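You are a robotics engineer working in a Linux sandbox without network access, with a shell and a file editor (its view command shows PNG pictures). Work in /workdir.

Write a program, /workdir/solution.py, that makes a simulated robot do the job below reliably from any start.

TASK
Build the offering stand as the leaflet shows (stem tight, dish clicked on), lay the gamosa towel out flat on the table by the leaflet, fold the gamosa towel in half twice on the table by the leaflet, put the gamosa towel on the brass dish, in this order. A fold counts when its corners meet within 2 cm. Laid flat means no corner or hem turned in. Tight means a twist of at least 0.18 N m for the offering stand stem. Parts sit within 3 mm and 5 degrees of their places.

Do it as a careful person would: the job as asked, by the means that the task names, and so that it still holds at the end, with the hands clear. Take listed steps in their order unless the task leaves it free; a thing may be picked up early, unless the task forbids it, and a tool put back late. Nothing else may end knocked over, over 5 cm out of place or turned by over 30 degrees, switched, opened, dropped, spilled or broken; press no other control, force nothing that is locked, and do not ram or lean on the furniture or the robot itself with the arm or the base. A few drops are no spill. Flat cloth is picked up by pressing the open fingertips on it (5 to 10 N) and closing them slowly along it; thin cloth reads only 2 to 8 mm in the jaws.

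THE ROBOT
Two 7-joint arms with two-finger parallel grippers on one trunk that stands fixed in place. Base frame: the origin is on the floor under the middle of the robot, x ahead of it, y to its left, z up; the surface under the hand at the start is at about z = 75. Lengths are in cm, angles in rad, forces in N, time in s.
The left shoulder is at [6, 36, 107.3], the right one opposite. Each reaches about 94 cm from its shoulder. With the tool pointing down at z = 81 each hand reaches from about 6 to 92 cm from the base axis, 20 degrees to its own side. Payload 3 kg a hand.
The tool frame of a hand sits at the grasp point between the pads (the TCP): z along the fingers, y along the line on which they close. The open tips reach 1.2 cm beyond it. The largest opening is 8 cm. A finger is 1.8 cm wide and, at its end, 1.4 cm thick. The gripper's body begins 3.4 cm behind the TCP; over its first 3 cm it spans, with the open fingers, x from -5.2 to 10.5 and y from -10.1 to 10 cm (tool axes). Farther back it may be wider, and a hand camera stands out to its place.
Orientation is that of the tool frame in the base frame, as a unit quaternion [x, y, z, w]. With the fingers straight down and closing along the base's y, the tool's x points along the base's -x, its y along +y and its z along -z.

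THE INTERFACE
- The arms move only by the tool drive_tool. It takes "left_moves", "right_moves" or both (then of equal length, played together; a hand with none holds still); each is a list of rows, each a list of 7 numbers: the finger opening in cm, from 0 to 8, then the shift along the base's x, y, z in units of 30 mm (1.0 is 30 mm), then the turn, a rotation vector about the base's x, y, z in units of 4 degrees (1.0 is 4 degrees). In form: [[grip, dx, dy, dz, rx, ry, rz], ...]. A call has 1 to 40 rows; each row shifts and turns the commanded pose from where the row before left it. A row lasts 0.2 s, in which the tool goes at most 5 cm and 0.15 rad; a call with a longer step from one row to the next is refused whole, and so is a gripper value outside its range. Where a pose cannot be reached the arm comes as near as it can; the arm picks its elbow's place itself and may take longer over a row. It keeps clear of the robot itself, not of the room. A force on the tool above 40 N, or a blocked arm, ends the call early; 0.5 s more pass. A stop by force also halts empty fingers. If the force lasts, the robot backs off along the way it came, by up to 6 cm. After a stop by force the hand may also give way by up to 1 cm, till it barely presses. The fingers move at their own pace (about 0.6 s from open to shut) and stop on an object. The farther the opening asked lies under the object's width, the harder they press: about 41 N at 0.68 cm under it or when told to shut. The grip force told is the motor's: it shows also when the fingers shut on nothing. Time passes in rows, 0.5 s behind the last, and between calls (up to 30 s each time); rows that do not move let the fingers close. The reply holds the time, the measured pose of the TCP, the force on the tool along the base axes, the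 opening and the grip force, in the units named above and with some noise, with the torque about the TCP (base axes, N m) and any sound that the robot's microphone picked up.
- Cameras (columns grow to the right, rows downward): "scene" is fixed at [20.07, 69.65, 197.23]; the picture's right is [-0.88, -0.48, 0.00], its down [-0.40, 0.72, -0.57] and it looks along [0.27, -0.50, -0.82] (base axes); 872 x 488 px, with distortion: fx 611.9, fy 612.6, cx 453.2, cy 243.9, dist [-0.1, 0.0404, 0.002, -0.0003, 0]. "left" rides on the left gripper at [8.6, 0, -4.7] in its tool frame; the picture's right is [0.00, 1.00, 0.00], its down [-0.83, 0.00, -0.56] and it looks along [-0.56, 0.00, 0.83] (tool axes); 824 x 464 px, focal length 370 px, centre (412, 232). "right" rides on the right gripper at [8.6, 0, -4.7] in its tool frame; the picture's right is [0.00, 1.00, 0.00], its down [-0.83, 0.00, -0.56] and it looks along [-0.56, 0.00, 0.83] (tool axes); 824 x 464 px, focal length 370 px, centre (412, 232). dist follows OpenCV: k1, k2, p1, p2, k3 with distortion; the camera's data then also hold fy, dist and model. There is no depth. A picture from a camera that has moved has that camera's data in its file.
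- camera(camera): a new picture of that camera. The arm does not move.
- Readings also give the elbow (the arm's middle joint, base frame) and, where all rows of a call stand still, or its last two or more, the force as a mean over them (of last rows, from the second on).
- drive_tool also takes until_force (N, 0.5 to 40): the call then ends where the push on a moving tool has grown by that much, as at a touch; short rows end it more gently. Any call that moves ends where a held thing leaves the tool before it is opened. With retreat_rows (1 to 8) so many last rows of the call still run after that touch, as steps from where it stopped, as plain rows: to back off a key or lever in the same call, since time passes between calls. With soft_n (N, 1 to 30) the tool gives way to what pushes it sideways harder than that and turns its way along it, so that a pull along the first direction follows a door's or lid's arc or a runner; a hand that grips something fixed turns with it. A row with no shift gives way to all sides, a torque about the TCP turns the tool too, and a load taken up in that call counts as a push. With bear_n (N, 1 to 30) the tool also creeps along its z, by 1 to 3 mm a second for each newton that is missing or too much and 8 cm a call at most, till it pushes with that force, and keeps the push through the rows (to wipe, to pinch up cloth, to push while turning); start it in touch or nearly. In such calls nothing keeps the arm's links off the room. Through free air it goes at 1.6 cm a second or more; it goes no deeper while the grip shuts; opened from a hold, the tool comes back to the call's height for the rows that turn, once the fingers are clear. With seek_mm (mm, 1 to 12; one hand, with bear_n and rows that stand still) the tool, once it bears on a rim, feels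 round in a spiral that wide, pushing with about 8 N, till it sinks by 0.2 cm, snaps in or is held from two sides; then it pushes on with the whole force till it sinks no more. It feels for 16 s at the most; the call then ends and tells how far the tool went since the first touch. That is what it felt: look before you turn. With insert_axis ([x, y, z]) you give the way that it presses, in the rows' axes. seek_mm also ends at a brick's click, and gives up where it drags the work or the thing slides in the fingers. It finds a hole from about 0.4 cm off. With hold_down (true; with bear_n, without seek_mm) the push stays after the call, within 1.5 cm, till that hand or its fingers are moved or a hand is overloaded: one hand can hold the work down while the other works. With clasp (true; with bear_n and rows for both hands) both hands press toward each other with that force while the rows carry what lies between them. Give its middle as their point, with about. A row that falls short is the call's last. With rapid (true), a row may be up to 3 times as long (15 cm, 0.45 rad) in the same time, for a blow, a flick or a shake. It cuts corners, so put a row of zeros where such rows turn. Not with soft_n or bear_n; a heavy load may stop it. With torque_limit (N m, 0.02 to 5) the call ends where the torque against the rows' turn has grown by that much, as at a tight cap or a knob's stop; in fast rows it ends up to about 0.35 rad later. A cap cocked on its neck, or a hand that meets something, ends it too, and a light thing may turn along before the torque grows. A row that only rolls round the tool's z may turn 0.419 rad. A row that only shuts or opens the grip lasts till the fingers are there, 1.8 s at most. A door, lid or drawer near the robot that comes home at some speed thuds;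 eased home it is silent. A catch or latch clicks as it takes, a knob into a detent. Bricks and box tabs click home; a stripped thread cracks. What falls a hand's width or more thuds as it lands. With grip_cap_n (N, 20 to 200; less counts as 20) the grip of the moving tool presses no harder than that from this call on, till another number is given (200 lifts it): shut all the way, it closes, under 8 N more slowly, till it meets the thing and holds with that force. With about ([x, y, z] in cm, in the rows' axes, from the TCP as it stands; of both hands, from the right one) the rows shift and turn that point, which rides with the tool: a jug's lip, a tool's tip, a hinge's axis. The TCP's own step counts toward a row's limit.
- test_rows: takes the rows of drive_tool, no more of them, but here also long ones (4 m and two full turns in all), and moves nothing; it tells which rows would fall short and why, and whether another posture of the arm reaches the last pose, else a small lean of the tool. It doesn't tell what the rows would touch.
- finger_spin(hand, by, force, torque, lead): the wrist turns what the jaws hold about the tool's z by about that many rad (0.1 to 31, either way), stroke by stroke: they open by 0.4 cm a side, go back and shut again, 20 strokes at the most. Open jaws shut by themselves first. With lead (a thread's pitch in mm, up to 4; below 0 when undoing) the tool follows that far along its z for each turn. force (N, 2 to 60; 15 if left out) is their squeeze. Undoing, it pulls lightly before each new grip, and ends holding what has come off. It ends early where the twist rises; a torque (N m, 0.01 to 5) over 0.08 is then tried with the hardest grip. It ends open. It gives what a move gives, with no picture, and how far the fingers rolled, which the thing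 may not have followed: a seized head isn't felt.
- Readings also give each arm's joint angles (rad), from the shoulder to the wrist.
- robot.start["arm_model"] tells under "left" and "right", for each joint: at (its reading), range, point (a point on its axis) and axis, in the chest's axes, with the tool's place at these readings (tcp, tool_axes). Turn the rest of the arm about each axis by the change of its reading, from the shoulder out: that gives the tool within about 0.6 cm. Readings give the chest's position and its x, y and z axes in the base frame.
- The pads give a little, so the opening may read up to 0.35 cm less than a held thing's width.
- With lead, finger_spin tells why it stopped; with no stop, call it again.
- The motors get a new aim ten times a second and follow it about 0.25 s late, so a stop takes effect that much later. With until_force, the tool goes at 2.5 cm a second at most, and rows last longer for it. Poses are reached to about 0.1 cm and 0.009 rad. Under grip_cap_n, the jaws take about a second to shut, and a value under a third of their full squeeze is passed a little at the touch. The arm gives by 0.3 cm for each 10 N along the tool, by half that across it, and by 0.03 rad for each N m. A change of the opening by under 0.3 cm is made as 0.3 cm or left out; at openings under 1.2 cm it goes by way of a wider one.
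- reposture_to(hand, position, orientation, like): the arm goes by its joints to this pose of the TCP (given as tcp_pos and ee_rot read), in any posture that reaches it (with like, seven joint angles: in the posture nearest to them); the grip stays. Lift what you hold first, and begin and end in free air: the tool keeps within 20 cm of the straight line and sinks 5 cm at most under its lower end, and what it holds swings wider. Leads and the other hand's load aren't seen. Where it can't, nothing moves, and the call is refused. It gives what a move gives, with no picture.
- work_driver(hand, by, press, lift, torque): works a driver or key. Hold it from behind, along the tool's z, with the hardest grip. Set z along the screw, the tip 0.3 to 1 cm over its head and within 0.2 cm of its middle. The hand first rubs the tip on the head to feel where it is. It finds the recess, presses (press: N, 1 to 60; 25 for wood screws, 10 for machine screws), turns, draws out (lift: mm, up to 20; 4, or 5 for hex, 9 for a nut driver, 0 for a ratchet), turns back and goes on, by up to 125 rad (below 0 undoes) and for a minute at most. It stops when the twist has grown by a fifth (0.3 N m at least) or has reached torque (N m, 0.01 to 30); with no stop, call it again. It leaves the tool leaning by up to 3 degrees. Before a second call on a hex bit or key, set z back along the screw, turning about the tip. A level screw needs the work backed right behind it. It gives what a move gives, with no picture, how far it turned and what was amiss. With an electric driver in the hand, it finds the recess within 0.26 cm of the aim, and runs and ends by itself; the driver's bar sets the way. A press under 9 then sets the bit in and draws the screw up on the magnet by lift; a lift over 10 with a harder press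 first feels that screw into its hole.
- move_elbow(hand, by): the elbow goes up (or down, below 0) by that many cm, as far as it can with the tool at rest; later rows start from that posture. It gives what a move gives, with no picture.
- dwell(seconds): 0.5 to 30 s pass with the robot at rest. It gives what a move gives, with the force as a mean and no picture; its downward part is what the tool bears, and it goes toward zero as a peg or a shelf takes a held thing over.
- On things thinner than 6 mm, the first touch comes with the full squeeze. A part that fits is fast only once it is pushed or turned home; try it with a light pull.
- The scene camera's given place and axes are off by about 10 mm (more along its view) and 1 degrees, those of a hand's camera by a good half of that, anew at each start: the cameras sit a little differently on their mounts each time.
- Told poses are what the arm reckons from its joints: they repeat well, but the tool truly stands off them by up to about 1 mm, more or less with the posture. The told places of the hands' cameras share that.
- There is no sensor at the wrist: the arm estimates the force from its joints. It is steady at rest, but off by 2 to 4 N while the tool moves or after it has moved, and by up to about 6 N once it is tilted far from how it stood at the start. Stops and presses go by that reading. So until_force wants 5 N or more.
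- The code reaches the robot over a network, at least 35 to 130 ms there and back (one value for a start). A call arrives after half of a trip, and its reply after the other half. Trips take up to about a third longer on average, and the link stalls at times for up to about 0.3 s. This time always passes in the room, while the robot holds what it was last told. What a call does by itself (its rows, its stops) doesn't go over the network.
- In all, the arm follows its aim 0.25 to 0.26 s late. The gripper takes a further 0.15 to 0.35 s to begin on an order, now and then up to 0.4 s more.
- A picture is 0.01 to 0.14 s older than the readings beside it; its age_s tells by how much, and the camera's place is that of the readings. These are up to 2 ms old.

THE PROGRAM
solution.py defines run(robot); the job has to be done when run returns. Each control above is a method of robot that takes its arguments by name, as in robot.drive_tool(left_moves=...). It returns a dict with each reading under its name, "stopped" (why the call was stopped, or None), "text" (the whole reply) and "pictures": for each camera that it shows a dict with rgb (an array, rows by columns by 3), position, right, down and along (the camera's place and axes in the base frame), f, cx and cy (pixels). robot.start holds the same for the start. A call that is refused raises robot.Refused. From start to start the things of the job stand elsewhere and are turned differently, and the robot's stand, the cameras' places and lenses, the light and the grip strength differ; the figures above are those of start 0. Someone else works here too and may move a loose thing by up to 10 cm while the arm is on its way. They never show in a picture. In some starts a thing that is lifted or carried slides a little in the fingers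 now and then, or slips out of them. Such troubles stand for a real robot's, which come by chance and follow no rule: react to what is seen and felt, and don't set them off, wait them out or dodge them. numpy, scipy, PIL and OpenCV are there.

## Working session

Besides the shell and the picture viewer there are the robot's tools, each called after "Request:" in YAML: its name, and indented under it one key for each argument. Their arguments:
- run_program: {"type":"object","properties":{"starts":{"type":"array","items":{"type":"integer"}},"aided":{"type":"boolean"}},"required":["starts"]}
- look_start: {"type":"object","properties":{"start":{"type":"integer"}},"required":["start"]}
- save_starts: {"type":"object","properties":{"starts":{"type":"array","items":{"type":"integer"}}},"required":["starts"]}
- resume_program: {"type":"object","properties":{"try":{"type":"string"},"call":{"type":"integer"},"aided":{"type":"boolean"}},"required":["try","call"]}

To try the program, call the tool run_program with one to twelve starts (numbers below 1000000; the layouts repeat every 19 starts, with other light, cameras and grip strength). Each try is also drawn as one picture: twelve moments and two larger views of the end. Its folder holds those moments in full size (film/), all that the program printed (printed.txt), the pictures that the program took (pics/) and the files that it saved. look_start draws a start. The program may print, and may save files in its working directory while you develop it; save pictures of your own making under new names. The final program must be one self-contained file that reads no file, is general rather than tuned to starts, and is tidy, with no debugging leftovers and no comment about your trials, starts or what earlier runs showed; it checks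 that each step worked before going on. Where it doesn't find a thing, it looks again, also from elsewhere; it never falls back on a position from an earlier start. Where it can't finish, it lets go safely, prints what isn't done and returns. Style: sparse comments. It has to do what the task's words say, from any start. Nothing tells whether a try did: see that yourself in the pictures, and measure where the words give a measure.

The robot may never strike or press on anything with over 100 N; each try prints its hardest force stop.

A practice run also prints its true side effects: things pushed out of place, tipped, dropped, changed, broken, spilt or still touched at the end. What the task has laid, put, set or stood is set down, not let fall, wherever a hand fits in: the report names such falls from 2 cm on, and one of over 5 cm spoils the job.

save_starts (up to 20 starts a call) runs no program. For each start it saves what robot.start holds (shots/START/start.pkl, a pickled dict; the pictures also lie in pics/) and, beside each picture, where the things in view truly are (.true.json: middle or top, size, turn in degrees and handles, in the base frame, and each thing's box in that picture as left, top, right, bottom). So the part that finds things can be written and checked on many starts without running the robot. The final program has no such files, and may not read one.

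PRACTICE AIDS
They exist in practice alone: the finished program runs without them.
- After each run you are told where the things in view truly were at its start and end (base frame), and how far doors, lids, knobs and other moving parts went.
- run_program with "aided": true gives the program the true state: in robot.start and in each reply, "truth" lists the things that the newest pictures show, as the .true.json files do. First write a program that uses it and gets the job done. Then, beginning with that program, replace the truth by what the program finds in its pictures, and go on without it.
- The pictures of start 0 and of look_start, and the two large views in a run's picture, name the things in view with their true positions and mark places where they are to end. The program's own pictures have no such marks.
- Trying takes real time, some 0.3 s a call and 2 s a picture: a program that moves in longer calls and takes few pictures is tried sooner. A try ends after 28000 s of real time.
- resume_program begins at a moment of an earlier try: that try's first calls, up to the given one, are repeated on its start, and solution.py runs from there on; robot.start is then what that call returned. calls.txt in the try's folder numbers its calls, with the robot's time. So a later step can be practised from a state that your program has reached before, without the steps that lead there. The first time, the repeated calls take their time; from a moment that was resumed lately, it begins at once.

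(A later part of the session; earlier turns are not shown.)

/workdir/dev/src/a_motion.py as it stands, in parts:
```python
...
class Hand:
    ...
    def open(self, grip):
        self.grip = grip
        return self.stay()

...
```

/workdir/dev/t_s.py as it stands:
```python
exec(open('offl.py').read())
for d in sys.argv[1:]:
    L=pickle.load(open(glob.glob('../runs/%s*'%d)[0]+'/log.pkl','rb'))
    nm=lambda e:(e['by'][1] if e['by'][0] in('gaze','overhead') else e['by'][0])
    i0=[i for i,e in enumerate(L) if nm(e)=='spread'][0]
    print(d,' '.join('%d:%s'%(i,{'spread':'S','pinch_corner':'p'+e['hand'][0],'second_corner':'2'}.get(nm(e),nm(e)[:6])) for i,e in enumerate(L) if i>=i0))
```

```bash
cd /workdir/dev; cat x_tow.py x_full.py x_dry.py x_dry1.py x_lay.py; cat sub.py build.sh
```

```text
def corners_true(rig):
    return true(rig, 'towel', 'own_corners')
def tw(rig, tag=''):
    rig.call('camera', camera='scene')
    if 'gamosa towel' not in TRUTH: return
    t = TRUTH['gamosa towel']; k = corners_true(rig)
    d = np.linalg.norm(k[:, None] - k[None], axis=2); d2 = np.linalg.norm(k[:, None, :2] - k[None, :, :2], axis=2)
    x = ' SPREAD %.1f/%.1f' % (d2.max(), d.max()) if d.max() < 9 else ' PAIRS %.1f %.1f' % tuple(np.sort(d[np.triu_indices(4, 1)])[:2]) if np.sort(d[np.triu_indices(4, 1)])[1] < 5 else ''
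    print('\n W%d' % CALLS[0], _tm.strftime('%M'), tag, str(k.round(1).tolist()).replace(', ', ',').replace('],[', ' ').strip('[]'), t['lies_open'], t['top_z'], x, end=' '); return k
watch(Sheet, 'corners', lambda r, *a: '<' + ' '.join('%.1f,%.1f%s%.1f' % (*c.tip, '?RL'[c.side], c.score) for c in r) + '>')
watch(Sheet, 'stack', lambda r, *a: 'out%.1f,%.1f top%.1f,%.1f' % (*r[0], *r[1]))
for name in ('lay', 'smooth', 'fold_across', 'draw_out', 'offer', 'drop_off'):
    watch(Towel, name, lambda r, t, *a, name=name: tw(t.rig, name) is None and '')
watch(Towel, 'pinch', lambda r, t, hs: 'p' + '/'.join('%.2f' % h.gap for h in hs))
watch(Sheet, 'top_corner', lambda r, *a: 'tc%.1f,%.1f@%.0f:%.1f' % (*r.tip, math.degrees(angle_of(r.hem)), r.score))
watch(Towel, 'clamp', lambda r, t, *a: 'c%.2f' % t.right.gap)
_chk = Towel.check
def _check(self, tips, what):
    print('chk%.1f' % max(norm(a - b) for a, b in itertools.combinations(tips, 2)), end=' ')
    if 'second' in what: tw(self.rig, 'packet')
    return _chk(self, tips, what)
Towel.check = _check
watch(Sheet, 'curled_corners', lambda r, *a: r and 'curl%.1f,%.1f:%.1f' % (*r[0].tip, r[0].score))
def _held(r, t, *a):
    t.rig.call('camera', camera='scene'); k = corners_true(t.rig); p = t.right.pos + TIP * t.right.rot[:, 2]
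    return 'l%.2f A%s D%s' % (t.left.gap, *(((k[i] - p) @ t.right.rot)[::2].round(1) for i in np.argsort(np.linalg.norm(k - p, axis=1))[:2]))
watch(Towel, 'scoop', _held)
watch(Towel, 'turn_out', lambda *a: 'TO')

watch(Towel, 'tauten', lambda r, t, *a: 'span%.1f/%.2f/%.2f' % (r, t.left.gap, t.right.gap))
watch(Towel, 'unbend', lambda r, t, c: 'UNB%.0f,%.0f' % tuple(c.tip))
watch(Towel, 'shuffle', lambda *a: 'SHUF')
watch(Sheet, 'bluntness', lambda r, s, c: 'b%.2f' % r)
watch(Sheet, 'outer_tip', lambda r, *a: r and 'ot%.0f,%.0f%s' % (*r[0].tip, '?RL'[r[0].side]))
RIG = []
_run = run; _R = Rig.__init__
def _ri(self, robot): _R(self, robot); RIG[:] = [self]
Rig.__init__ = _ri
def spent(): return 'real %d cpu %d %s robot %d' % (_tm.time() - T0, _tm.process_time(), ' '.join('%s %d/%ds' % (k[:6], *v) for k, v in SPENT.items()), RIG[0].state.get('clock', 0))
watch(Stand, 'build', lambda r, s, *a: 'STATE %d %s %s' % (CALLS[0], {'dish': s.dish.place.round(2).tolist()}, spent()))
def run(robot):
    try: _run(robot)
    except SystemExit: pass
    finally: dump(RIG[0]); print('\nEND', spent())
import re, inspect
np.set_printoptions(precision=1, suppress=True)
def P(v): return '(%s)' % ','.join('%.0f' % x for x in v)
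def run(robot):
    rig = Rig(robot); survey(rig); L, R = rig.hands
    t = Towel(rig, np.array([22.5, -27.5])); print(rig.origin[:2].round(), end=' '); rig.dish = None
    R.park(); p = L.reaching(Pose((14, 26, 84), L.easy_yaw(np.array([14, 26])))); L.move(p.level(95)); t.pinch({L: p})
    with suppress(Trouble): t.go(L, p.level(105), Pose((14, 52, 108), p.yaw), Pose((14, 54, 85), p.yaw))
    L.open(8); L.park()
    R.grip = 0; p = R.reaching(Pose((22, -10, 76), R.easy_yaw(np.array([22, -10]))))
    R.move(p.level(95), p.level(81)); R.touch(-6 * UP); 
    with suppress(Trouble): R.move(R.pose.moved([-6, -19.5, 0]), step=1.5, bear_n=10)
    R.park()
    el = lambda: ' '.join(h.name[0] + P(rig.local(h.reading('elbow'))) for h in rig.hands)
    def by(): return '/'.join([f.function for f in inspect.stack()[2:10] if f.function not in ('move', 'go', 'together', 'drive', '<listcomp>', 'mv', 'run', '<lambda>', 'test', 'DRY')][:2])
    _drive = Rig.drive; _move = Rig.move
    def drive(self, rows, **o):
        o.pop('bear_n', None)
        try: return _drive(self, rows, **o)
        except Trouble as e:
            print('\n !', by(), [h.name[0] + P(h.pos) for h in rows], re.findall(r'(left|right)[^\n]*\(row \d+: (?:the arm would )?([^\n]*?) cm', self.state['text']) or e, el(), end=' ')
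            if isinstance(e, Short): raise
            return {'stopped': 'x'}
    def mv(self, ways, step=4, turn=0.14, retries=2, **o):
        self.dish = t.dish
        worst = min(self.headroom(pose, h.grip) for h, path in self.paths(ways, 2, .1).items() for pose in path)
        self.dish = None
        if worst < 1.5: print('\n dish %.1f' % worst, by(), end=' ')
        try: return _move(self, ways, max(step, 3), max(turn, .12), retries, **o)
        except Short:
            print('FAILED', end=' '); return {'stopped': 'x'}
    Rig.drive = drive; Rig.move = mv
    def touch(h, shift, **k):
        if shift[2] < -2: h.move(h.pose.level(TABLE + TIP + .5))
    Hand.touch = touch; Hand.look = lambda h: None; Hand.gap = property(lambda h: 0.37)
    Towel.check = lambda *a: None; Towel.pair = lambda *a: np.zeros(2); Towel.tauten = lambda *a: 37
    _call = Rig.call; Rig.call = lambda s, c, **k: None if c == 'dwell' else _call(s, c, **k)
    class Fake:
        cloth = grid((13, 3), (19, 35), .25).reshape(-1, 2); mask = None
        def __init__(s, *a): pass
        def again(s, c): return c
        def amount(s, *a): return np.ones(1)
        def hem_middle(s, tips, inward): return np.mean(tips, 0)
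        def edge(s, p, d): return p + 3 * d
        def stack(s, *a): return np.array([4.2, .5]), np.array([4.5, 1.])
    globals()['Sheet'] = Fake
    C = lambda x, y, a, s=-1: Corner(np.array([x, y]), heading(rad(a)), heading(rad(a + 90 * s)))
    def folded(self, hand, corner, size, level=TABLE):
        gaze(hand, corner.middle(size) - [2, 3], level - TABLE + 17 + 0.7 * size[1]); return corner, Fake()
    Towel.folded = folded
    _fp = Towel.free_pointing
    def fp(*a):
        r = _fp(*a); print('fp%.0f' % math.degrees(r), end=' '); return r
    Towel.free_pointing = fp
    _sl = Towel.sling; Towel.sling = lambda s, st, span, **o: _sl(s, st, span - 2, **o)
    def test(name, f):
        try: f()
        except Trouble as e: print('\n', name, 'trouble', e, end=' ')
    mx, my = t.middle; tips = [t.middle + v for v in ((-13.1, 20.6), (-13.1, -20.6), (13.1, -20.6), (13.1, 20.6))]
    DRY(locals())
def DRY(v):
    globals().update({k: x for k, x in v.items() if k not in ('P',)})
    test('first', lambda: (t.pinch_corner(L, C(22, 30, 200, 1)), t.trail(0, (21, 103), (41.5, 95)), gaze(R, np.array([16, 13]), 34, rad(70)), t.turn_out(Fake()),
                           t.pinch_corner(R, C(14, 8, 90)), t.lay(True)))
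    test('smooth', lambda: (gaze(L, t.middle - [1, 0], 48), t.unbend(C(*tips[2], 90, 1)), t.unbend(C(*tips[1], 90, -1)), t.smooth(tips), gaze(L, t.middle - [1, 0], 48)))
    test('all', lambda: t.offer(t.fold_along(t.fold_across(Fake(), tips))))
CAP[0] = 31
def tw(rig, tag=''):
    rig.call('camera', camera='scene'); t = TRUTH['gamosa towel']; k = corners_true(rig)
    print('\n W%d' % CALLS[0], _tm.strftime('%M'), tag, str(k.round(1).tolist()).replace(', ', ',').replace('],[', ' ').strip('[]'), t['lies_open'], t['top_z'], end=' ')
watch(Towel, 'pinch', lambda r, t, hs: 'p' + '/'.join('%.2f' % h.gap for h in hs))
for name in ('lay', 'drop_off'):
    watch(Towel, name, lambda r, t, *a, name=name: tw(t.rig, name) is None and '')
watch(Towel, 'turn_out', lambda r, *a: 'to')
watch(Towel, 'trail', lambda r, *a: 'trail')
watch(Towel, 'let_go', lambda r, t, *a: 'x%.0f/%.0f' % (t.left.pos[0], t.right.pos[0]))
def status(t):
    sheet = Sheet(gaze(t.left, np.array([t.near + 13, 17]), 46)); corners = sheet.corners()
    print('#%d' % (len(LOG) - 1), 'FLAT' if t.flat_tips(sheet, corners) else 'no', end=' ')
    return sheet, corners
def run(robot):
    rig = Rig(robot); h = int(robot.start['pictures']['scene']['rgb'].astype(int).sum())
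    try:
        survey(rig); r = rig.right
        t = Towel(rig, np.array([23., -30])); t.TAIL = (3.5, 7.5)[h & 1]; t.SLACK = (0, 1.2)[h >> 1 & 1]; flip = h >> 2 & 1
        print('layout', rig.origin[:2].round(), 'tail', t.TAIL, 'slack', t.SLACK, 'flip first', flip)
        rig.left.park(); r.grip = 0; p = r.reaching(Pose((22, -10, 76), r.easy_yaw(np.array([22, -10]))))
        r.move(p.level(95), p.level(81)); r.touch(-6 * UP); r.move(r.pose.moved([-6, -19.5, 0]), step=1.5, bear_n=10); r.park()
        laid = 0
        for _ in range(12):
            try:
                sheet, corners = status(t)
                far = sheet.hem_corners((-1, 0))
                if laid and (laid + flip) % 2 == 0 and len(far) == 2:
                    print('FLIP', end=' ')
                    for hand, corner in zip(rig.hands, far): t.pinch_corner(hand, corner)
                    t.lay(rad(-45))
                    sheet, corners = status(t)
                    for hand, corner in zip(rig.hands, sheet.hem_corners((1, 0))):
                        t.stroke(hand, corner); hand.park()
                    tw(rig, 'stroked'); laid += 1
                else:
                    n = len(LOG); t.unfurl(sheet, corners); laid += 1
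            except Trouble as e:
                print('TROUBLE', e); t.recover()
    except SystemExit: pass
    finally: dump(rig)
import re
def sub(name, new, s):
    m=re.search(r'    def %s\(.*?(?=\n    def |\n\n\n|\Z)'%name, s, re.S); assert m, name
    return s[:m.start()]+new.strip('\n')+'\n'+s[m.end():] if new else s[:m.start()]+s[m.end()+1:]
def rep(s, a, b):
    assert s.count(a) == 1, (s.count(a), a)
    return s.replace(a, b)
#!/bin/bash
# build.sh [dev files...] : solution.py = src/[a-p]_*.py + dev files
cd /workdir/dev; cat src/[a-p]_*.py > ../solution.py; for f in "$@"; do echo >> ../solution.py; cat $f >> ../solution.py; done; python3 -m py_compile ../solution.py && wc -l ../solution.py
```

```bash
cd /workdir; ls -d */ | head; ls tries | tail -40 | tr '\n' ' '; for s in 171 172 173 174 177; do echo; echo == $s; grep -a "^ W" tries/129_start$s/printed.txt | cut -c1-330; done
```

```text
__pycache__/
dev/
pics/
runs/
shots/
start0/
tmp/

== 171

== 172

== 173

== 174

== 177ls: cannot access 'tries': No such file or directory
grep: tries/129_start171/printed.txt: No such file or directory
grep: tries/129_start172/printed.txt: No such file or directory
grep: tries/129_start173/printed.txt: No such file or directory
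grep: tries/129_start174/printed.txt: No such file or directory
grep: tries/129_start177/printed.txt: No such file or directory
```

```bash
cd /workdir; ls runs | tail -70 | tr '\n' ' '; for s in 171 172 173 174 177; do echo; echo == $s; grep -a "^ W" runs/129_start$s/printed.txt | cut -c1-330; done
```

```text
121_start8 121_start9 122_start0 122_start13 122_start5 122_start7 122_start9 123_start0 123_start13 123_start5 123_start7 123_start8 123_start9 124_start152 124_start153 124_start154 124_start155 124_start156 124_start157 124_start159 124_start160 124_start161 124_start163 124_start165 124_start167 125_start0 125_start1 125_start13 125_start5 125_start7 125_start8 125_start9 126_start0 126_start1 126_start5 126_start7 126_start8 126_start9 127_start0 127_start1 127_start11 127_start13 127_start5 127_start7 127_start8 127_start9 128_start171 128_start172 128_start173 128_start174 128_start175 128_start176 128_start177 128_start178 128_start179 128_start180 128_start184 128_start187 129_start171 129_start172 129_start173 129_start174 129_start175 129_start176 129_start177 129_start178 129_start179 129_start180 129_start184 129_start187 
== 171
 W282 58 lay 27.7,-4.2,75.1 28.4,37.3,75.1 3.5,38.3,76.0 1.2,-1.8,75.1 0.95 77.0  <1.6,-1.9L1.0 27.8,-4.5R0.9 29.0,37.4L0.8> ot28,-4R <27.4,-4.1R1.0 29.2,3.9L0.3> curl27.3,-4.2:1.0 p0.20 <11.2,17.8L0.9> curl11.5,17.4:0.9 <14.5,26.8R0.4> curl11.4,17.4:1.0 p0.00 <> curl12.1,17.0:1.0 p0.22 span34.5/0.22/0.22 
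 W349 02 lay 3.1,37.9,75.7 2.7,-1.1,75.1 26.4,-4.1,75.7 24.6,37.1,75.1 0.84 77.9  <26.7,-4.3R0.9 3.1,37.9R0.6> ot26,-4R <3.3,37.4R0.5> p0.26 <0.6,-1.6L1.0> curl1.2,-1.9:1.0 p0.36 span34.0/0.26/0.20 
 W383 04 lay 2.8,37.5,75.5 3.5,-3.3,75.1 30.0,-3.7,75.6 29.6,38.1,75.1 1.0 75.7  <30.2,-3.8R0.9 3.9,-3.2L0.9 29.9,38.2L0.9 3.1,37.6R0.9> b-0.03 b-0.21 b0.01 b0.18 p0.26/0.28 
 W411 05 fold_across 2.2,5.5,75.1 2.8,5.0,75.1 29.3,4.5,75.8 29.0,4.7,75.3 0.5 76.6  PAIRS 0.6 0.8 tc3.2,4.9@89:1.0 out29.5,4.4 top29.4,4.5 chk0.8 out2.5,4.9 top3.2,4.9 chk0.9 tc-3.5,5.1@60:1.0 
 W421 06 draw_out -2.7,6.1,72.0 -2.7,5.6,72.6 19.0,-7.9,75.9 18.9,-7.6,75.3 0.51 76.6  PAIRS 0.7 0.8 c0.32 l0.24 A[ 1.  -0.7] D[ 1.1 -3.3] out6.4,-1.2 top6.4,-0.6 tc6.0,-1.4@88:1.0 chk0.8 
 W452 07 packet 7.9,-0.8,75.9 5.7,-0.8,77.4 5.5,-1.4,75.1 5.1,-1.1,75.1 0.27 77.9  SPREAD 2.8/2.9 tc-3.9,6.4@28:1.0 
 W460 08 draw_out -2.6,5.0,74.6 -4.0,6.6,75.8 -3.1,6.5,72.1 -3.2,7.0,72.5 0.27 77.2  SPREAD 2.1/3.8 c0.50 tc17.2,-31.6@43:1.0 Starting over with the towel: the top corner does not lie flat.
 W492 10 drop_off 15.0,7.1,80.3 14.1,10.2,81.7 13.5,4.5,75.1 12.2,8.6,76.0 0.15 81.7  SPREAD 5.7/8.7 SHUF <> ot12,2L p0.40 SHUF <> ot18,16L p0.28 SHUF <> ot12,16L p0.28 SHUF <> ot24,26L p0.42 SHUF <18.8,10.1L0.9> ot19,10L p0.30 SHUF <> ot9,10R p0.84 <9.8,24.9L0.7> curl9.7,23.7:1.0 
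 W591 18 drop_off 16.3,32.7,77.9 11.0,24.8,75.1 15.5,20.5,75.1 15.9,27.1,77.0 0.25 80.1  <9.6,24.2L0.6> ot10,24L <9.8,24.1L0.6> p0.28 SHUF <> ot11,0R <> CAP

== 172
 W266 58 lay 29.7,-4.4,75.1 29.8,36.6,75.1 3.4,37.4,75.4 3.0,-3.4,75.1 0.98 76.1  <3.6,37.5R1.0 29.7,-4.4R0.9 3.2,-3.5L0.9 30.1,37.0L0.8> b-0.11 b-0.01 b0.14 b0.51 UNB30,37 <30.2,36.9L1.0 29.9,-4.5R1.0 3.6,37.4R1.0 3.2,-3.5L0.9> p0.23/0.26 
 W304 00 fold_across 29.7,4.5,75.3 28.7,5.0,75.2 2.1,6.3,75.1 3.0,5.2,75.1 0.51 76.8  PAIRS 1.1 1.4 tc3.3,5.4@88:1.0 out29.6,4.5 top29.6,4.5 chk0.8 out2.4,5.3 top3.3,5.3 chk1.2 tc-3.2,5.5@61:1.0 
 W314 00 draw_out 19.8,-7.6,75.3 19.1,-6.6,75.2 -3.4,6.9,73.6 -3.5,5.5,74.5 0.52 76.8  PAIRS 1.2 1.7 c0.26 l0.63 A[ 1.3 -2.7] D[ 2.2 -2.6] out4.0,0.5 top4.4,0.7 tc4.8,-0.7@95:1.0 chk1.5 
 W347 03 packet 4.7,0.6,75.1 4.5,1.2,75.2 3.7,0.0,75.1 4.5,-0.8,75.3 0.27 77.0  SPREAD 2.0/2.0 tc-4.1,6.1@30:1.0 
 W355 03 draw_out -2.7,6.6,74.2 -2.3,7.0,74.5 -3.8,7.2,74.6 -4.2,6.1,74.6 0.28 76.8  SPREAD 2.1/2.1 c0.43 tc24.2,-41.5@121:1.0 out23.5,-41.8 top24.2,-41.4 chk0.8 
 W369 05 offer 23.2,-40.6,91.7 22.5,-40.4,91.8 22.9,-41.4,91.9 23.9,-41.5,92.3 0.27 93.5  SPREAD 1.8/1.8 

== 173
 W257 58 drop_off 26.1,4.6,75.1 18.4,37.7,75.1 11.5,29.4,76.0 7.8,16.1,75.4 0.37 79.7  <8.1,16.1L0.9 26.0,4.3R0.8> ot25,4R <25.7,4.6R0.9 27.0,13.0L0.3> curl26.5,5.9:1.0 p0.26 <> p0.42 TO <14.8,15.6L0.9> curl14.7,15.1:1.0 <15.1,15.3L1.0 15.0,23.5R0.3> curl14.5,15.2:1.0 p0.00 <13.5,17.2L0.9 14.5,25.6R0.3> curl13.4,17.1:1.0 p0.27 s
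 W346 05 lay 1.6,36.8,75.1 3.3,-3.7,75.1 29.8,-3.6,75.5 28.3,38.0,75.1 0.99 75.8  <3.4,-3.9L1.0 1.8,36.8R1.0 29.9,-3.8R0.9 28.2,37.9L0.9> b0.04 b0.04 b0.05 b0.17 
 W357 05 smooth 1.7,37.5,75.1 3.2,-4.0,75.1 29.8,-3.5,75.5 28.3,37.9,75.1 1.0 75.6  <29.8,-3.8R0.9 1.9,37.4R0.9 3.3,-4.2L0.9 28.2,37.8L0.9> p0.26/0.26 
 W385 07 fold_across 2.1,5.7,75.4 3.1,5.1,75.2 29.7,4.5,75.6 28.8,4.8,75.3 0.53 76.6  PAIRS 1.0 1.2 tc3.3,4.9@89:1.0 out29.1,4.5 top29.1,4.6 chk0.6 out2.3,5.1 top3.3,5.1 chk1.1 tc-3.4,5.3@60:1.0 
 W395 07 draw_out -3.8,6.6,73.9 -3.4,5.6,74.5 19.4,-8.0,75.6 18.7,-7.4,75.3 0.52 76.6  PAIRS 1.0 1.2 c0.27 
 W426 09 packet 3.5,0.6,76.0 3.7,2.2,75.7 4.8,0.4,75.1 4.0,1.4,75.1 0.25 77.4  SPREAD 2.1/2.2 tc-4.1,6.1@30:1.0 
 W436 10 draw_out -4.7,6.2,74.7 -3.6,6.7,74.9 -4.0,5.0,73.7 -3.6,6.2,74.2 0.27 77.1  SPREAD 1.7/2.1 c0.40 tc22.1,-39.9@122:1.0 out21.9,-40.9 top22.0,-39.9 chk1.0 
 W451 11 offer 21.7,-40.8,92.4 21.7,-39.7,92.4 22.9,-40.5,91.7 21.5,-40.2,91.7 0.27 93.7  SPREAD 1.4/1.6 

== 174
 W235 57 lay 27.7,-3.1,75.4 28.2,38.2,75.1 3.5,38.6,76.1 4.0,-1.3,75.4 0.92 77.9  <28.1,-3.1R1.0 28.6,38.3L0.9 3.2,38.9R0.6> ot28,-3R <3.5,38.4R0.6> p0.25 <1.9,-1.1L0.9> curl1.8,-0.6:1.0 p0.47 span33.9/0.25/0.22 
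 W271 59 lay 29.8,-3.3,75.1 29.9,38.1,75.1 3.5,38.2,75.6 3.5,-3.0,75.1 1.0 75.7  <30.1,-3.3R1.0 3.6,38.4R1.0 3.6,-2.9L1.0 30.1,38.3L0.9> b-0.22 b0.13 b0.36 b0.40 p0.22/0.25 
 W297 01 fold_across 29.3,4.8,75.2 28.9,5.0,75.1 2.4,5.7,75.1 2.9,5.3,75.4 0.52 76.5  PAIRS 0.5 0.7 tc3.1,5.3@89:1.0 out29.6,5.0 top29.4,5.0 chk0.7 out2.8,5.4 top3.1,5.4 chk0.8 tc-3.7,5.5@60:1.0 
 W307 01 draw_out 19.1,-7.8,75.2 18.9,-7.5,75.1 -2.4,6.1,72.0 -3.0,5.4,73.1 0.51 76.5  PAIRS 0.4 1.4 c0.25 l0.68 A[ 1.6 -0.5] D[ 1.2 -2.5] Starting over with the towel: the top corner does not lie flat.
 W331 02 drop_off 4.9,1.5,75.1 3.1,4.7,75.1 15.7,19.2,75.7 15.6,2.3,75.3 0.36 78.4  <15.8,2.0L0.8 3.0,4.5L0.8> ot5,2L p0.25 SHUF <17.2,16.0R0.7> ot28,21L <17.1,16.3R0.4 8.8,26.3L0.3> p0.22 <12.5,9.4L0.8 21.9,22.5L0.7> <12.6,9.4L0.8 10.3,18.3R0.4> p0.25 span39.9/0.22/0.25 
 W407 06 lay 2.6,-4.2,75.9 26.1,29.4,75.1 3.0,38.0,75.6 25.9,4.4,76.3 0.58 78.1  <26.5,29.5L1.0 26.5,4.2R1.0> ot26,4R <3.0,38.5R0.7> curl2.4,36.7:0.9 p0.32 <> p0.50 span39.5/0.32/0.50 
 W449 08 lay 4.4,-7.7,75.1 24.6,26.8,75.1 2.0,38.9,75.5 17.5,1.7,75.5 0.56 77.2  <24.9,27.0L1.0 19.2,2.1R0.7> ot18,2R <18.8,2.4R0.6 14.0,10.4L0.3 19.6,4.2L0.3> p0.14 <> p0.22 TO <20.9,3.8L0.9> curl20.5,4.0:1.0 p0.22 TO <23.7,3.5L0.8> curl22.1,3.5:0.9 Could not lay the towel flat: no second corner showed.
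 W498 12 drop_off 5.3,35.7,75.1 23.3,3.5,75.1 10.0,14.2,75.1 14.7,32.8,77.2 0.35 80.1  <23.4,3.3L1.0> ot24,4L <23.6,3.7L0.8 16.5,10.9R0.7> curl22.3,3.8:0.9 p0.22 SHUF <15.0,42.2L1.0> ot21,-3L <> p0.22 <18.1,11.1L0.8> <14.0,18.7R0.3> p0.18 span35.4/0.22/0.18 
 W568 16 lay 25.7,2.5,75.1 18.4,37.5,75.1 11.8,35.5,75.1 5.7,-1.8,75.1 0.63 77.9  <26.1,2.4R1.0 18.4,37.6L0.6> ot26,2R <25.5,2.2R0.9 22.8,11.0L0.3> curl25.5,2.1:1.0 p0.29 <> p0.25 TO <> curl10.9,15.3:1.0 <> curl10.8,15.4:1.0 p0.29 span35.2/0.29/0.29 
 W633 19 lay 1.6,36.7,75.2 2.4,-1.3,75.1 27.8,-3.9,75.9 22.4,37.1,75.2 0.86 77.3  <1.6,37.1R0.7 2.3,-2.3L0.7> ot28,-4R <1.9,36.7R0.7 3.5,28.3L0.3> curl2.3,36.6:1.0 p0.29 CAP

== 177
 W256 58 lay 28.7,-4.4,75.3 30.6,36.7,75.3 4.5,38.4,75.3 2.4,-2.3,75.1 0.99 75.9  <29.1,-4.7R1.0 4.4,38.1R0.9 2.4,-2.7L0.9 30.7,36.6L0.9> b-0.04 b0.07 b-0.04 b0.27 p0.25/0.25 
 W284 00 fold_across 29.6,4.6,75.1 28.7,4.9,75.1 2.4,5.5,75.1 3.0,5.1,75.4 0.52 76.6  PAIRS 0.8 0.9 tc3.2,5.1@88:1.0 out29.7,4.6 top29.4,4.7 chk0.3 out2.3,5.2 top3.1,5.2 chk0.9 tc-3.3,5.4@60:1.0 
 W294 00 draw_out 19.7,-7.6,75.2 19.0,-6.9,75.1 -3.7,6.2,74.0 -3.4,5.6,74.5 0.52 76.7  PAIRS 0.8 1.0 c0.28 l0.62 A[ 1.7 -2.8] D[ 2.1 -2.7] out4.5,1.3 top4.5,1.3 tc3.1,1.7@84:1.0 chk1.5 
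 W325 02 packet 8.1,0.6,75.1 4.8,1.4,75.1 3.2,0.7,75.1 2.9,2.0,75.2 0.26 78.2  SPREAD 5.4/5.4 tc-4.1,5.8@29:1.0 
 W333 02 draw_out -1.7,1.3,73.9 -3.0,4.1,74.1 -4.4,5.0,73.5 -3.7,6.0,74.0 0.26 78.1  SPREAD 5.1/5.1 c0.37 tc27.0,-41.1@143:1.0 out25.7,-42.1 top26.6,-41.0 chk1.4 
 W347 04 offer 38.4,-21.2,95.6 26.3,-40.6,91.7 25.4,-42.1,91.7 25.4,-40.5,92.0 0.33 97.1  PAIRS 1.0 1.6 
```

```bash
cd /workdir/dev; python3 t_s.py 129_start172 | tail -14; ls ../runs/129_start172 ../runs/129_start172/pics | tail -32 | tr '\n' ' '; nproc; sed -n 315,350p ../runs/129_start172/calls.txt | cut -c1-150
```

```text
129_start172 37:S 38:pl 39:2 40:2 41:pr 42:S 43:S 44:fold_a 45:folded 46:folded 47:fold_a 48:folded 49:folded 50:folded
307_scene.json 307_scene.png 309_left.json 309_left.png 319_left.json 319_left.png 325_right.json 325_right.png 348_scene.json 348_scene.png 350_left.json 350_left.png 357_left.json 357_left.png 358_scene.json 358_scene.png 377_scene.json 377_scene.png 382_right.json 382_right.png 392_left.json 392_left.png 393_scene.json 393_scene.png 400_left.json 400_left.png 401_scene.json 401_scene.png 415_right.json 415_right.png 416_scene.json 416_scene.png 2
315 550.4 s drive_tool
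316 552.0 s move_elbow
317 553.2 s move_elbow
318 557.2 s drive_tool
319 561.4 s drive_tool
320 562.7 s drive_tool
321 563.6 s drive_tool
322 565.6 s drive_tool
323 566.6 s drive_tool
324 567.3 s drive_tool
325 568.0 s drive_tool
326 570.1 s drive_tool
327 571.2 s drive_tool
328 572.4 s drive_tool
329 574.0 s drive_tool
330 575.5 s drive_tool
331 576.5 s drive_tool
332 576.5 s camera
333 581.2 s drive_tool
334 582.8 s dwell
335 591.5 s drive_tool
336 593.0 s drive_tool
337 593.1 s camera
338 596.7 s drive_tool
339 598.4 s drive_tool
340 600.0 s drive_tool
341 602.3 s drive_tool
342 602.4 s test_rows
343 603.5 s drive_tool
344 605.5 s reposture_to
345 609.1 s drive_tool
346 609.1 s camera
347 609.2 s camera
348 609.3 s test_rows
349 611.5 s drive_tool
350 613.4 s drive_tool
```

```bash
cd /workdir/runs/129_start172/pics; python3 -c "
from PIL import Image
a=[Image.open(f).convert('RGB') for f in ('382_right.png','377_scene.png','393_scene.png','392_left.png')]
W=Image.new('RGB',(1744,976))
for i,m in enumerate(a): W.paste(m,(872*(i%2),488*(i//2)))
W.save('/workdir/tmp/a.png')"
```

```text
(no output)
```

View /workdir/tmp/a.png

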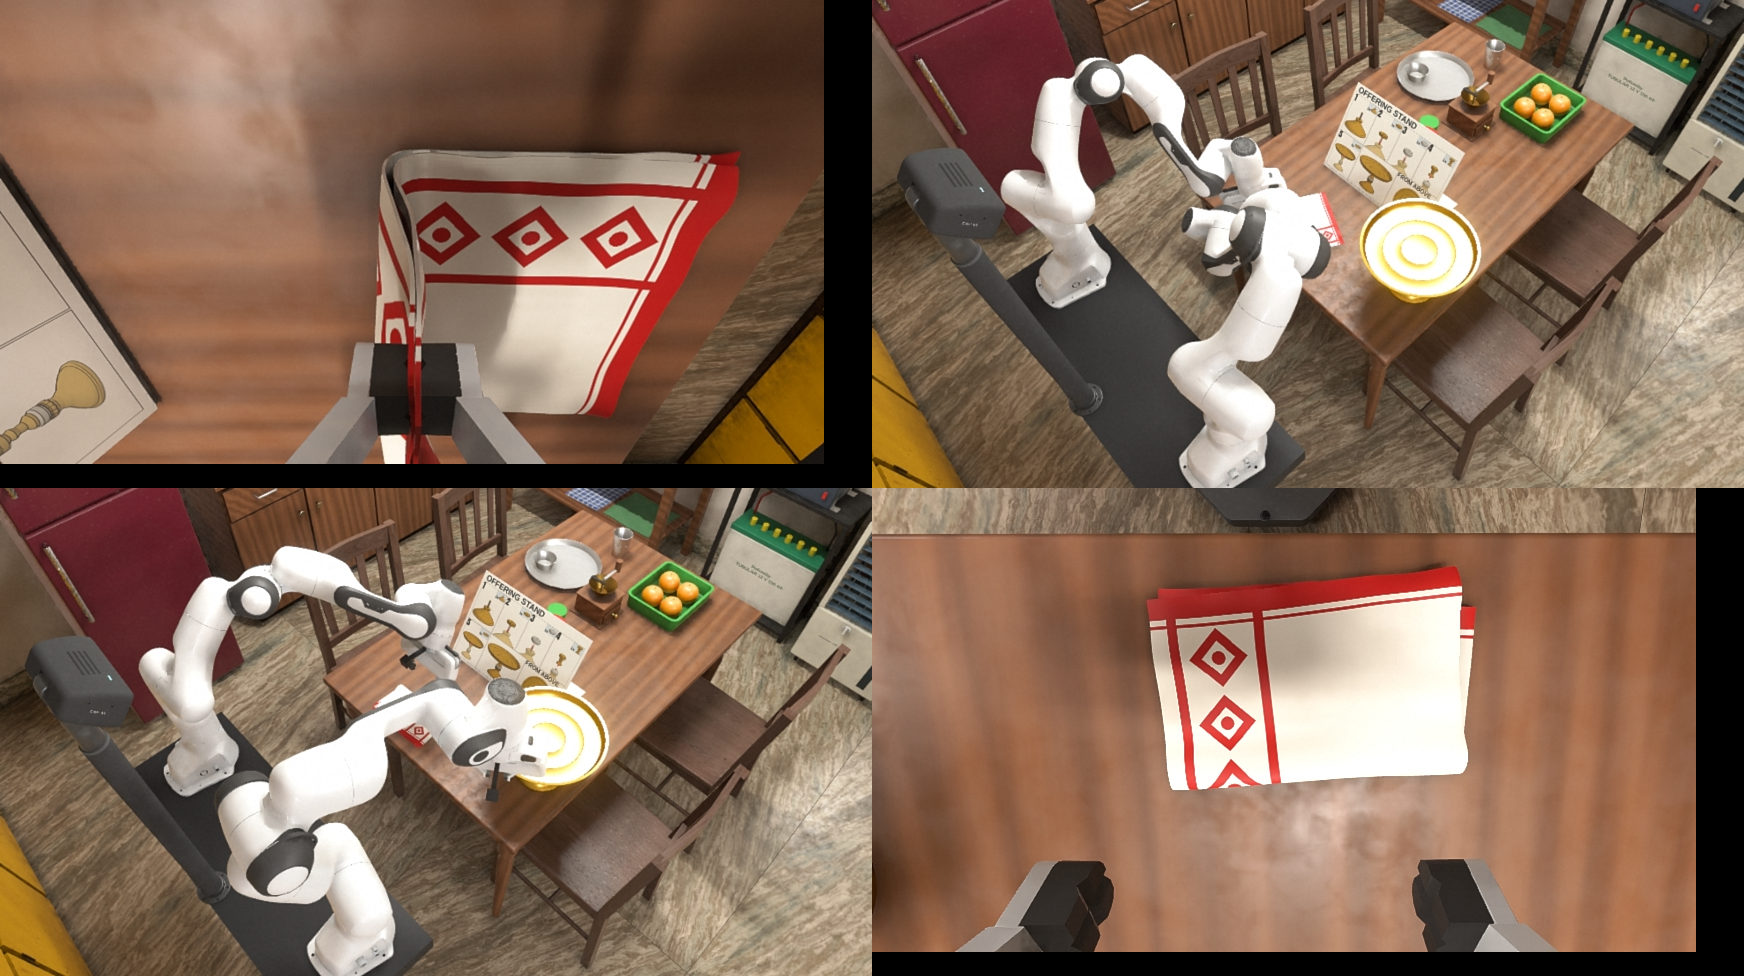

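```bash
cd /workdir; for s in 171 175 176 178 180 184 187; do echo "== $s"; grep -a -A0 '!call\|Starting over\|Could not' runs/129_start$s/printed.txt | sed -E 's/.*(Starting over|Could not)/\1/' | cut -c1-260 | uniq -c | head -9; done
```

```text
== 171
      1 Could not put the silver collar on the rod: the silver collar has moved.
      1 --
      1 Starting over with the towel: the top corner does not lie flat.
      1 --
      1   !call 574 a pose was out of reach [('r', [19.0, 18.8, 85.5], 4.36)] ['right hand out of reach, approached as far as the arm can: row 12 (row 12: the arm is stretched; short by 1.6 cm and 0.07 rad)']
      1 --
      1   !call 579 a pose was out of reach [('r', [19.0, 18.8, 85.3], 4.36)] ['right hand out of reach, approached as far as the arm can: row 1 (row 1: the arm is stretched; short by 1.4 cm and 0.052 rad)']
      1 --
      1   !call 584 a pose was out of reach [('r', [19.0, 18.8, 85.2], 4.36)] ['right hand out of reach, approached as far as the arm can: row 1 (row 1: the arm is stretched; short by 1.3 cm and 0.052 rad)']
== 175
      1   !call 175 it slipped out of the fingers [('r', [5.8, 0.1, 85.2], 0.0)] []
      1 Could not click the dish on: it slipped out of the fingers.
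      1 --
      1   !call 364 a pose was out of reach [('l', [6.5, 19.6, 77.4], 4.46)] ['left hand out of reach, approached as far as the arm can: row 4 (row 4: the arm would meet the other arm; short by 0.3 cm and 0.0 rad)']
      1 --
      1   !call 369 a pose was out of reach [('l', [6.5, 19.6, 77.4], 4.46)] ['left hand out of reach, approached as far as the arm can: row 3 (row 3: the arm would meet the other arm; short by 0.3 cm and 0.0 rad)']
      1 --
      1   !call 374 a pose was out of reach [('l', [6.5, 19.6, 77.4], 4.46)] ['left hand out of reach, approached as far as the arm can: row 3 (row 3: the arm would meet the other arm; short by 0.3 cm and 0.0 rad)']
      1 Starting over with the towel: a pose was out of reach.
== 176
      1 Could not put the stem on the rod: the stem has moved.
      1 --
      1   !call 190 it slipped out of the fingers [('r', [13.6, -9.2, 117.4], 0.0)] []
      1 Could not click the dish on: it slipped out of the fingers.
      1 --
      1   !call 367 a pose was out of reach [('l', [6.7, 19.6, 77.5], 4.47)] ['left hand out of reach, approached as far as the arm can: row 4 (row 4: the arm would meet the other arm; short by 0.3 cm and 0.0 rad)']
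      1 --
      1   !call 372 a pose was out of reach [('l', [6.7, 19.6, 77.5], 4.47)] ['left hand out of reach, approached as far as the arm can: row 3 (row 3: the arm would meet the other arm; short by 0.3 cm and 0.0 rad)']
      1 --
== 178
      2 Could not lay the towel flat: the corner was lost from sight.
      1 --
      1   !call 524 a pose was out of reach [('l', [9.5, 16.0, 77.3], 4.47)] ['left hand out of reach, approached as far as the arm can: row 4 (row 4: the arm would meet the other arm; short by 0.3 cm and 0.0 rad)']
      1 --
      1   !call 529 a pose was out of reach [('l', [9.5, 16.0, 77.0], 4.47)] ['left hand out of reach, approached as far as the arm can: row 3 (row 3: the arm would meet the other arm; short by 0.3 cm and 0.0 rad)']
      1 --
      1   !call 534 a pose was out of reach [('l', [9.5, 16.0, 77.0], 4.47)] ['left hand out of reach, approached as far as the arm can: row 2 (row 2: the arm would meet the other arm; short by 0.3 cm and 0.0 rad)']
      1 Starting over with the towel: a pose was out of reach.
      1 Could not lay the towel flat: the corner was not caught.
== 180
      1 Could not put the stem on the rod: the stem was not between the fingers.
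      1 --
      1   !call 371 a pose was out of reach [('l', [12.4, 12.3, 87.0], 0.38), ('r', [1.4, 1.4, 86.8], 0.26)] ['right hand out of reach, approached as far as the arm can: row 8 (row 8: the arm would meet the other arm; short by 0.4 cm and 0.017 rad)']
      1 --
      1   !call 376 a pose was out of reach [('l', [12.3, 12.6, 87.4], 0.38), ('r', [1.4, 1.4, 87.0], 0.26)] ['right hand out of reach, approached as far as the arm can: row 1 (row 1: the arm would meet the other arm; short by 0.7 cm and 0.035 rad)']
      1 --
      1   !call 381 a pose was out of reach [('l', [12.2, 12.7, 87.6], 0.38), ('r', [1.4, 1.4, 87.0], 0.26)] ['right hand out of reach, approached as far as the arm can: row 1 (row 1: the arm would meet the other arm; short by 0.6 cm and 0.035 rad)']
      1 Starting over with the towel: a pose was out of reach.
      1 --
== 184
      1 Could not put the stem on the rod: the stem was not between the fingers.
      1 --
      1 Starting over with the towel: the middle of the towel was not caught.
      1 --
      1   !call 390 a pose was out of reach [('l', [6.5, 19.8, 76.4], 4.49)] ['left hand out of reach, approached as far as the arm can: row 7 (row 7: the arm would meet the other arm; short by 0.3 cm and 0.0 rad)']
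      1 --
      1   !call 395 a pose was out of reach [('l', [6.5, 19.8, 76.4], 4.49)] ['left hand out of reach, approached as far as the arm can: row 2 (row 2: the arm would meet the other arm; short by 0.3 cm and 0.0 rad)']
      1 --
      1   !call 400 a pose was out of reach [('l', [6.4, 19.8, 76.4], 4.49)] ['left hand out of reach, approached as far as the arm can: row 2 (row 2: the arm would meet the other arm; short by 0.3 cm and 0.0 rad)']
== 187
      1   !call 310 a pose was out of reach [('l', [6.3, 19.9, 77.2], 4.5)] ['left hand out of reach, approached as far as the arm can: row 5 (row 5: the arm would meet the other arm; short by 0.3 cm and 0.0 rad)']
      1 --
      1   !call 315 a pose was out of reach [('l', [6.3, 19.9, 77.2], 4.5)] ['left hand out of reach, approached as far as the arm can: row 3 (row 3: the arm would meet the other arm; short by 0.3 cm and 0.0 rad)']
      1 --
      1   !call 320 a pose was out of reach [('l', [6.4, 19.9, 77.1], 4.5)] ['left hand out of reach, approached as far as the arm can: row 3 (row 3: the arm would meet the other arm; short by 0.3 cm and 0.0 rad)']
      1 Starting over with the towel: a pose was out of reach.
      1 Could not lay the towel flat: no second corner showed.
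      1 --
      1   !call 441 it slipped out of the fingers [('r', [15.5, 15.6, 78.8], 0.0)] []
```

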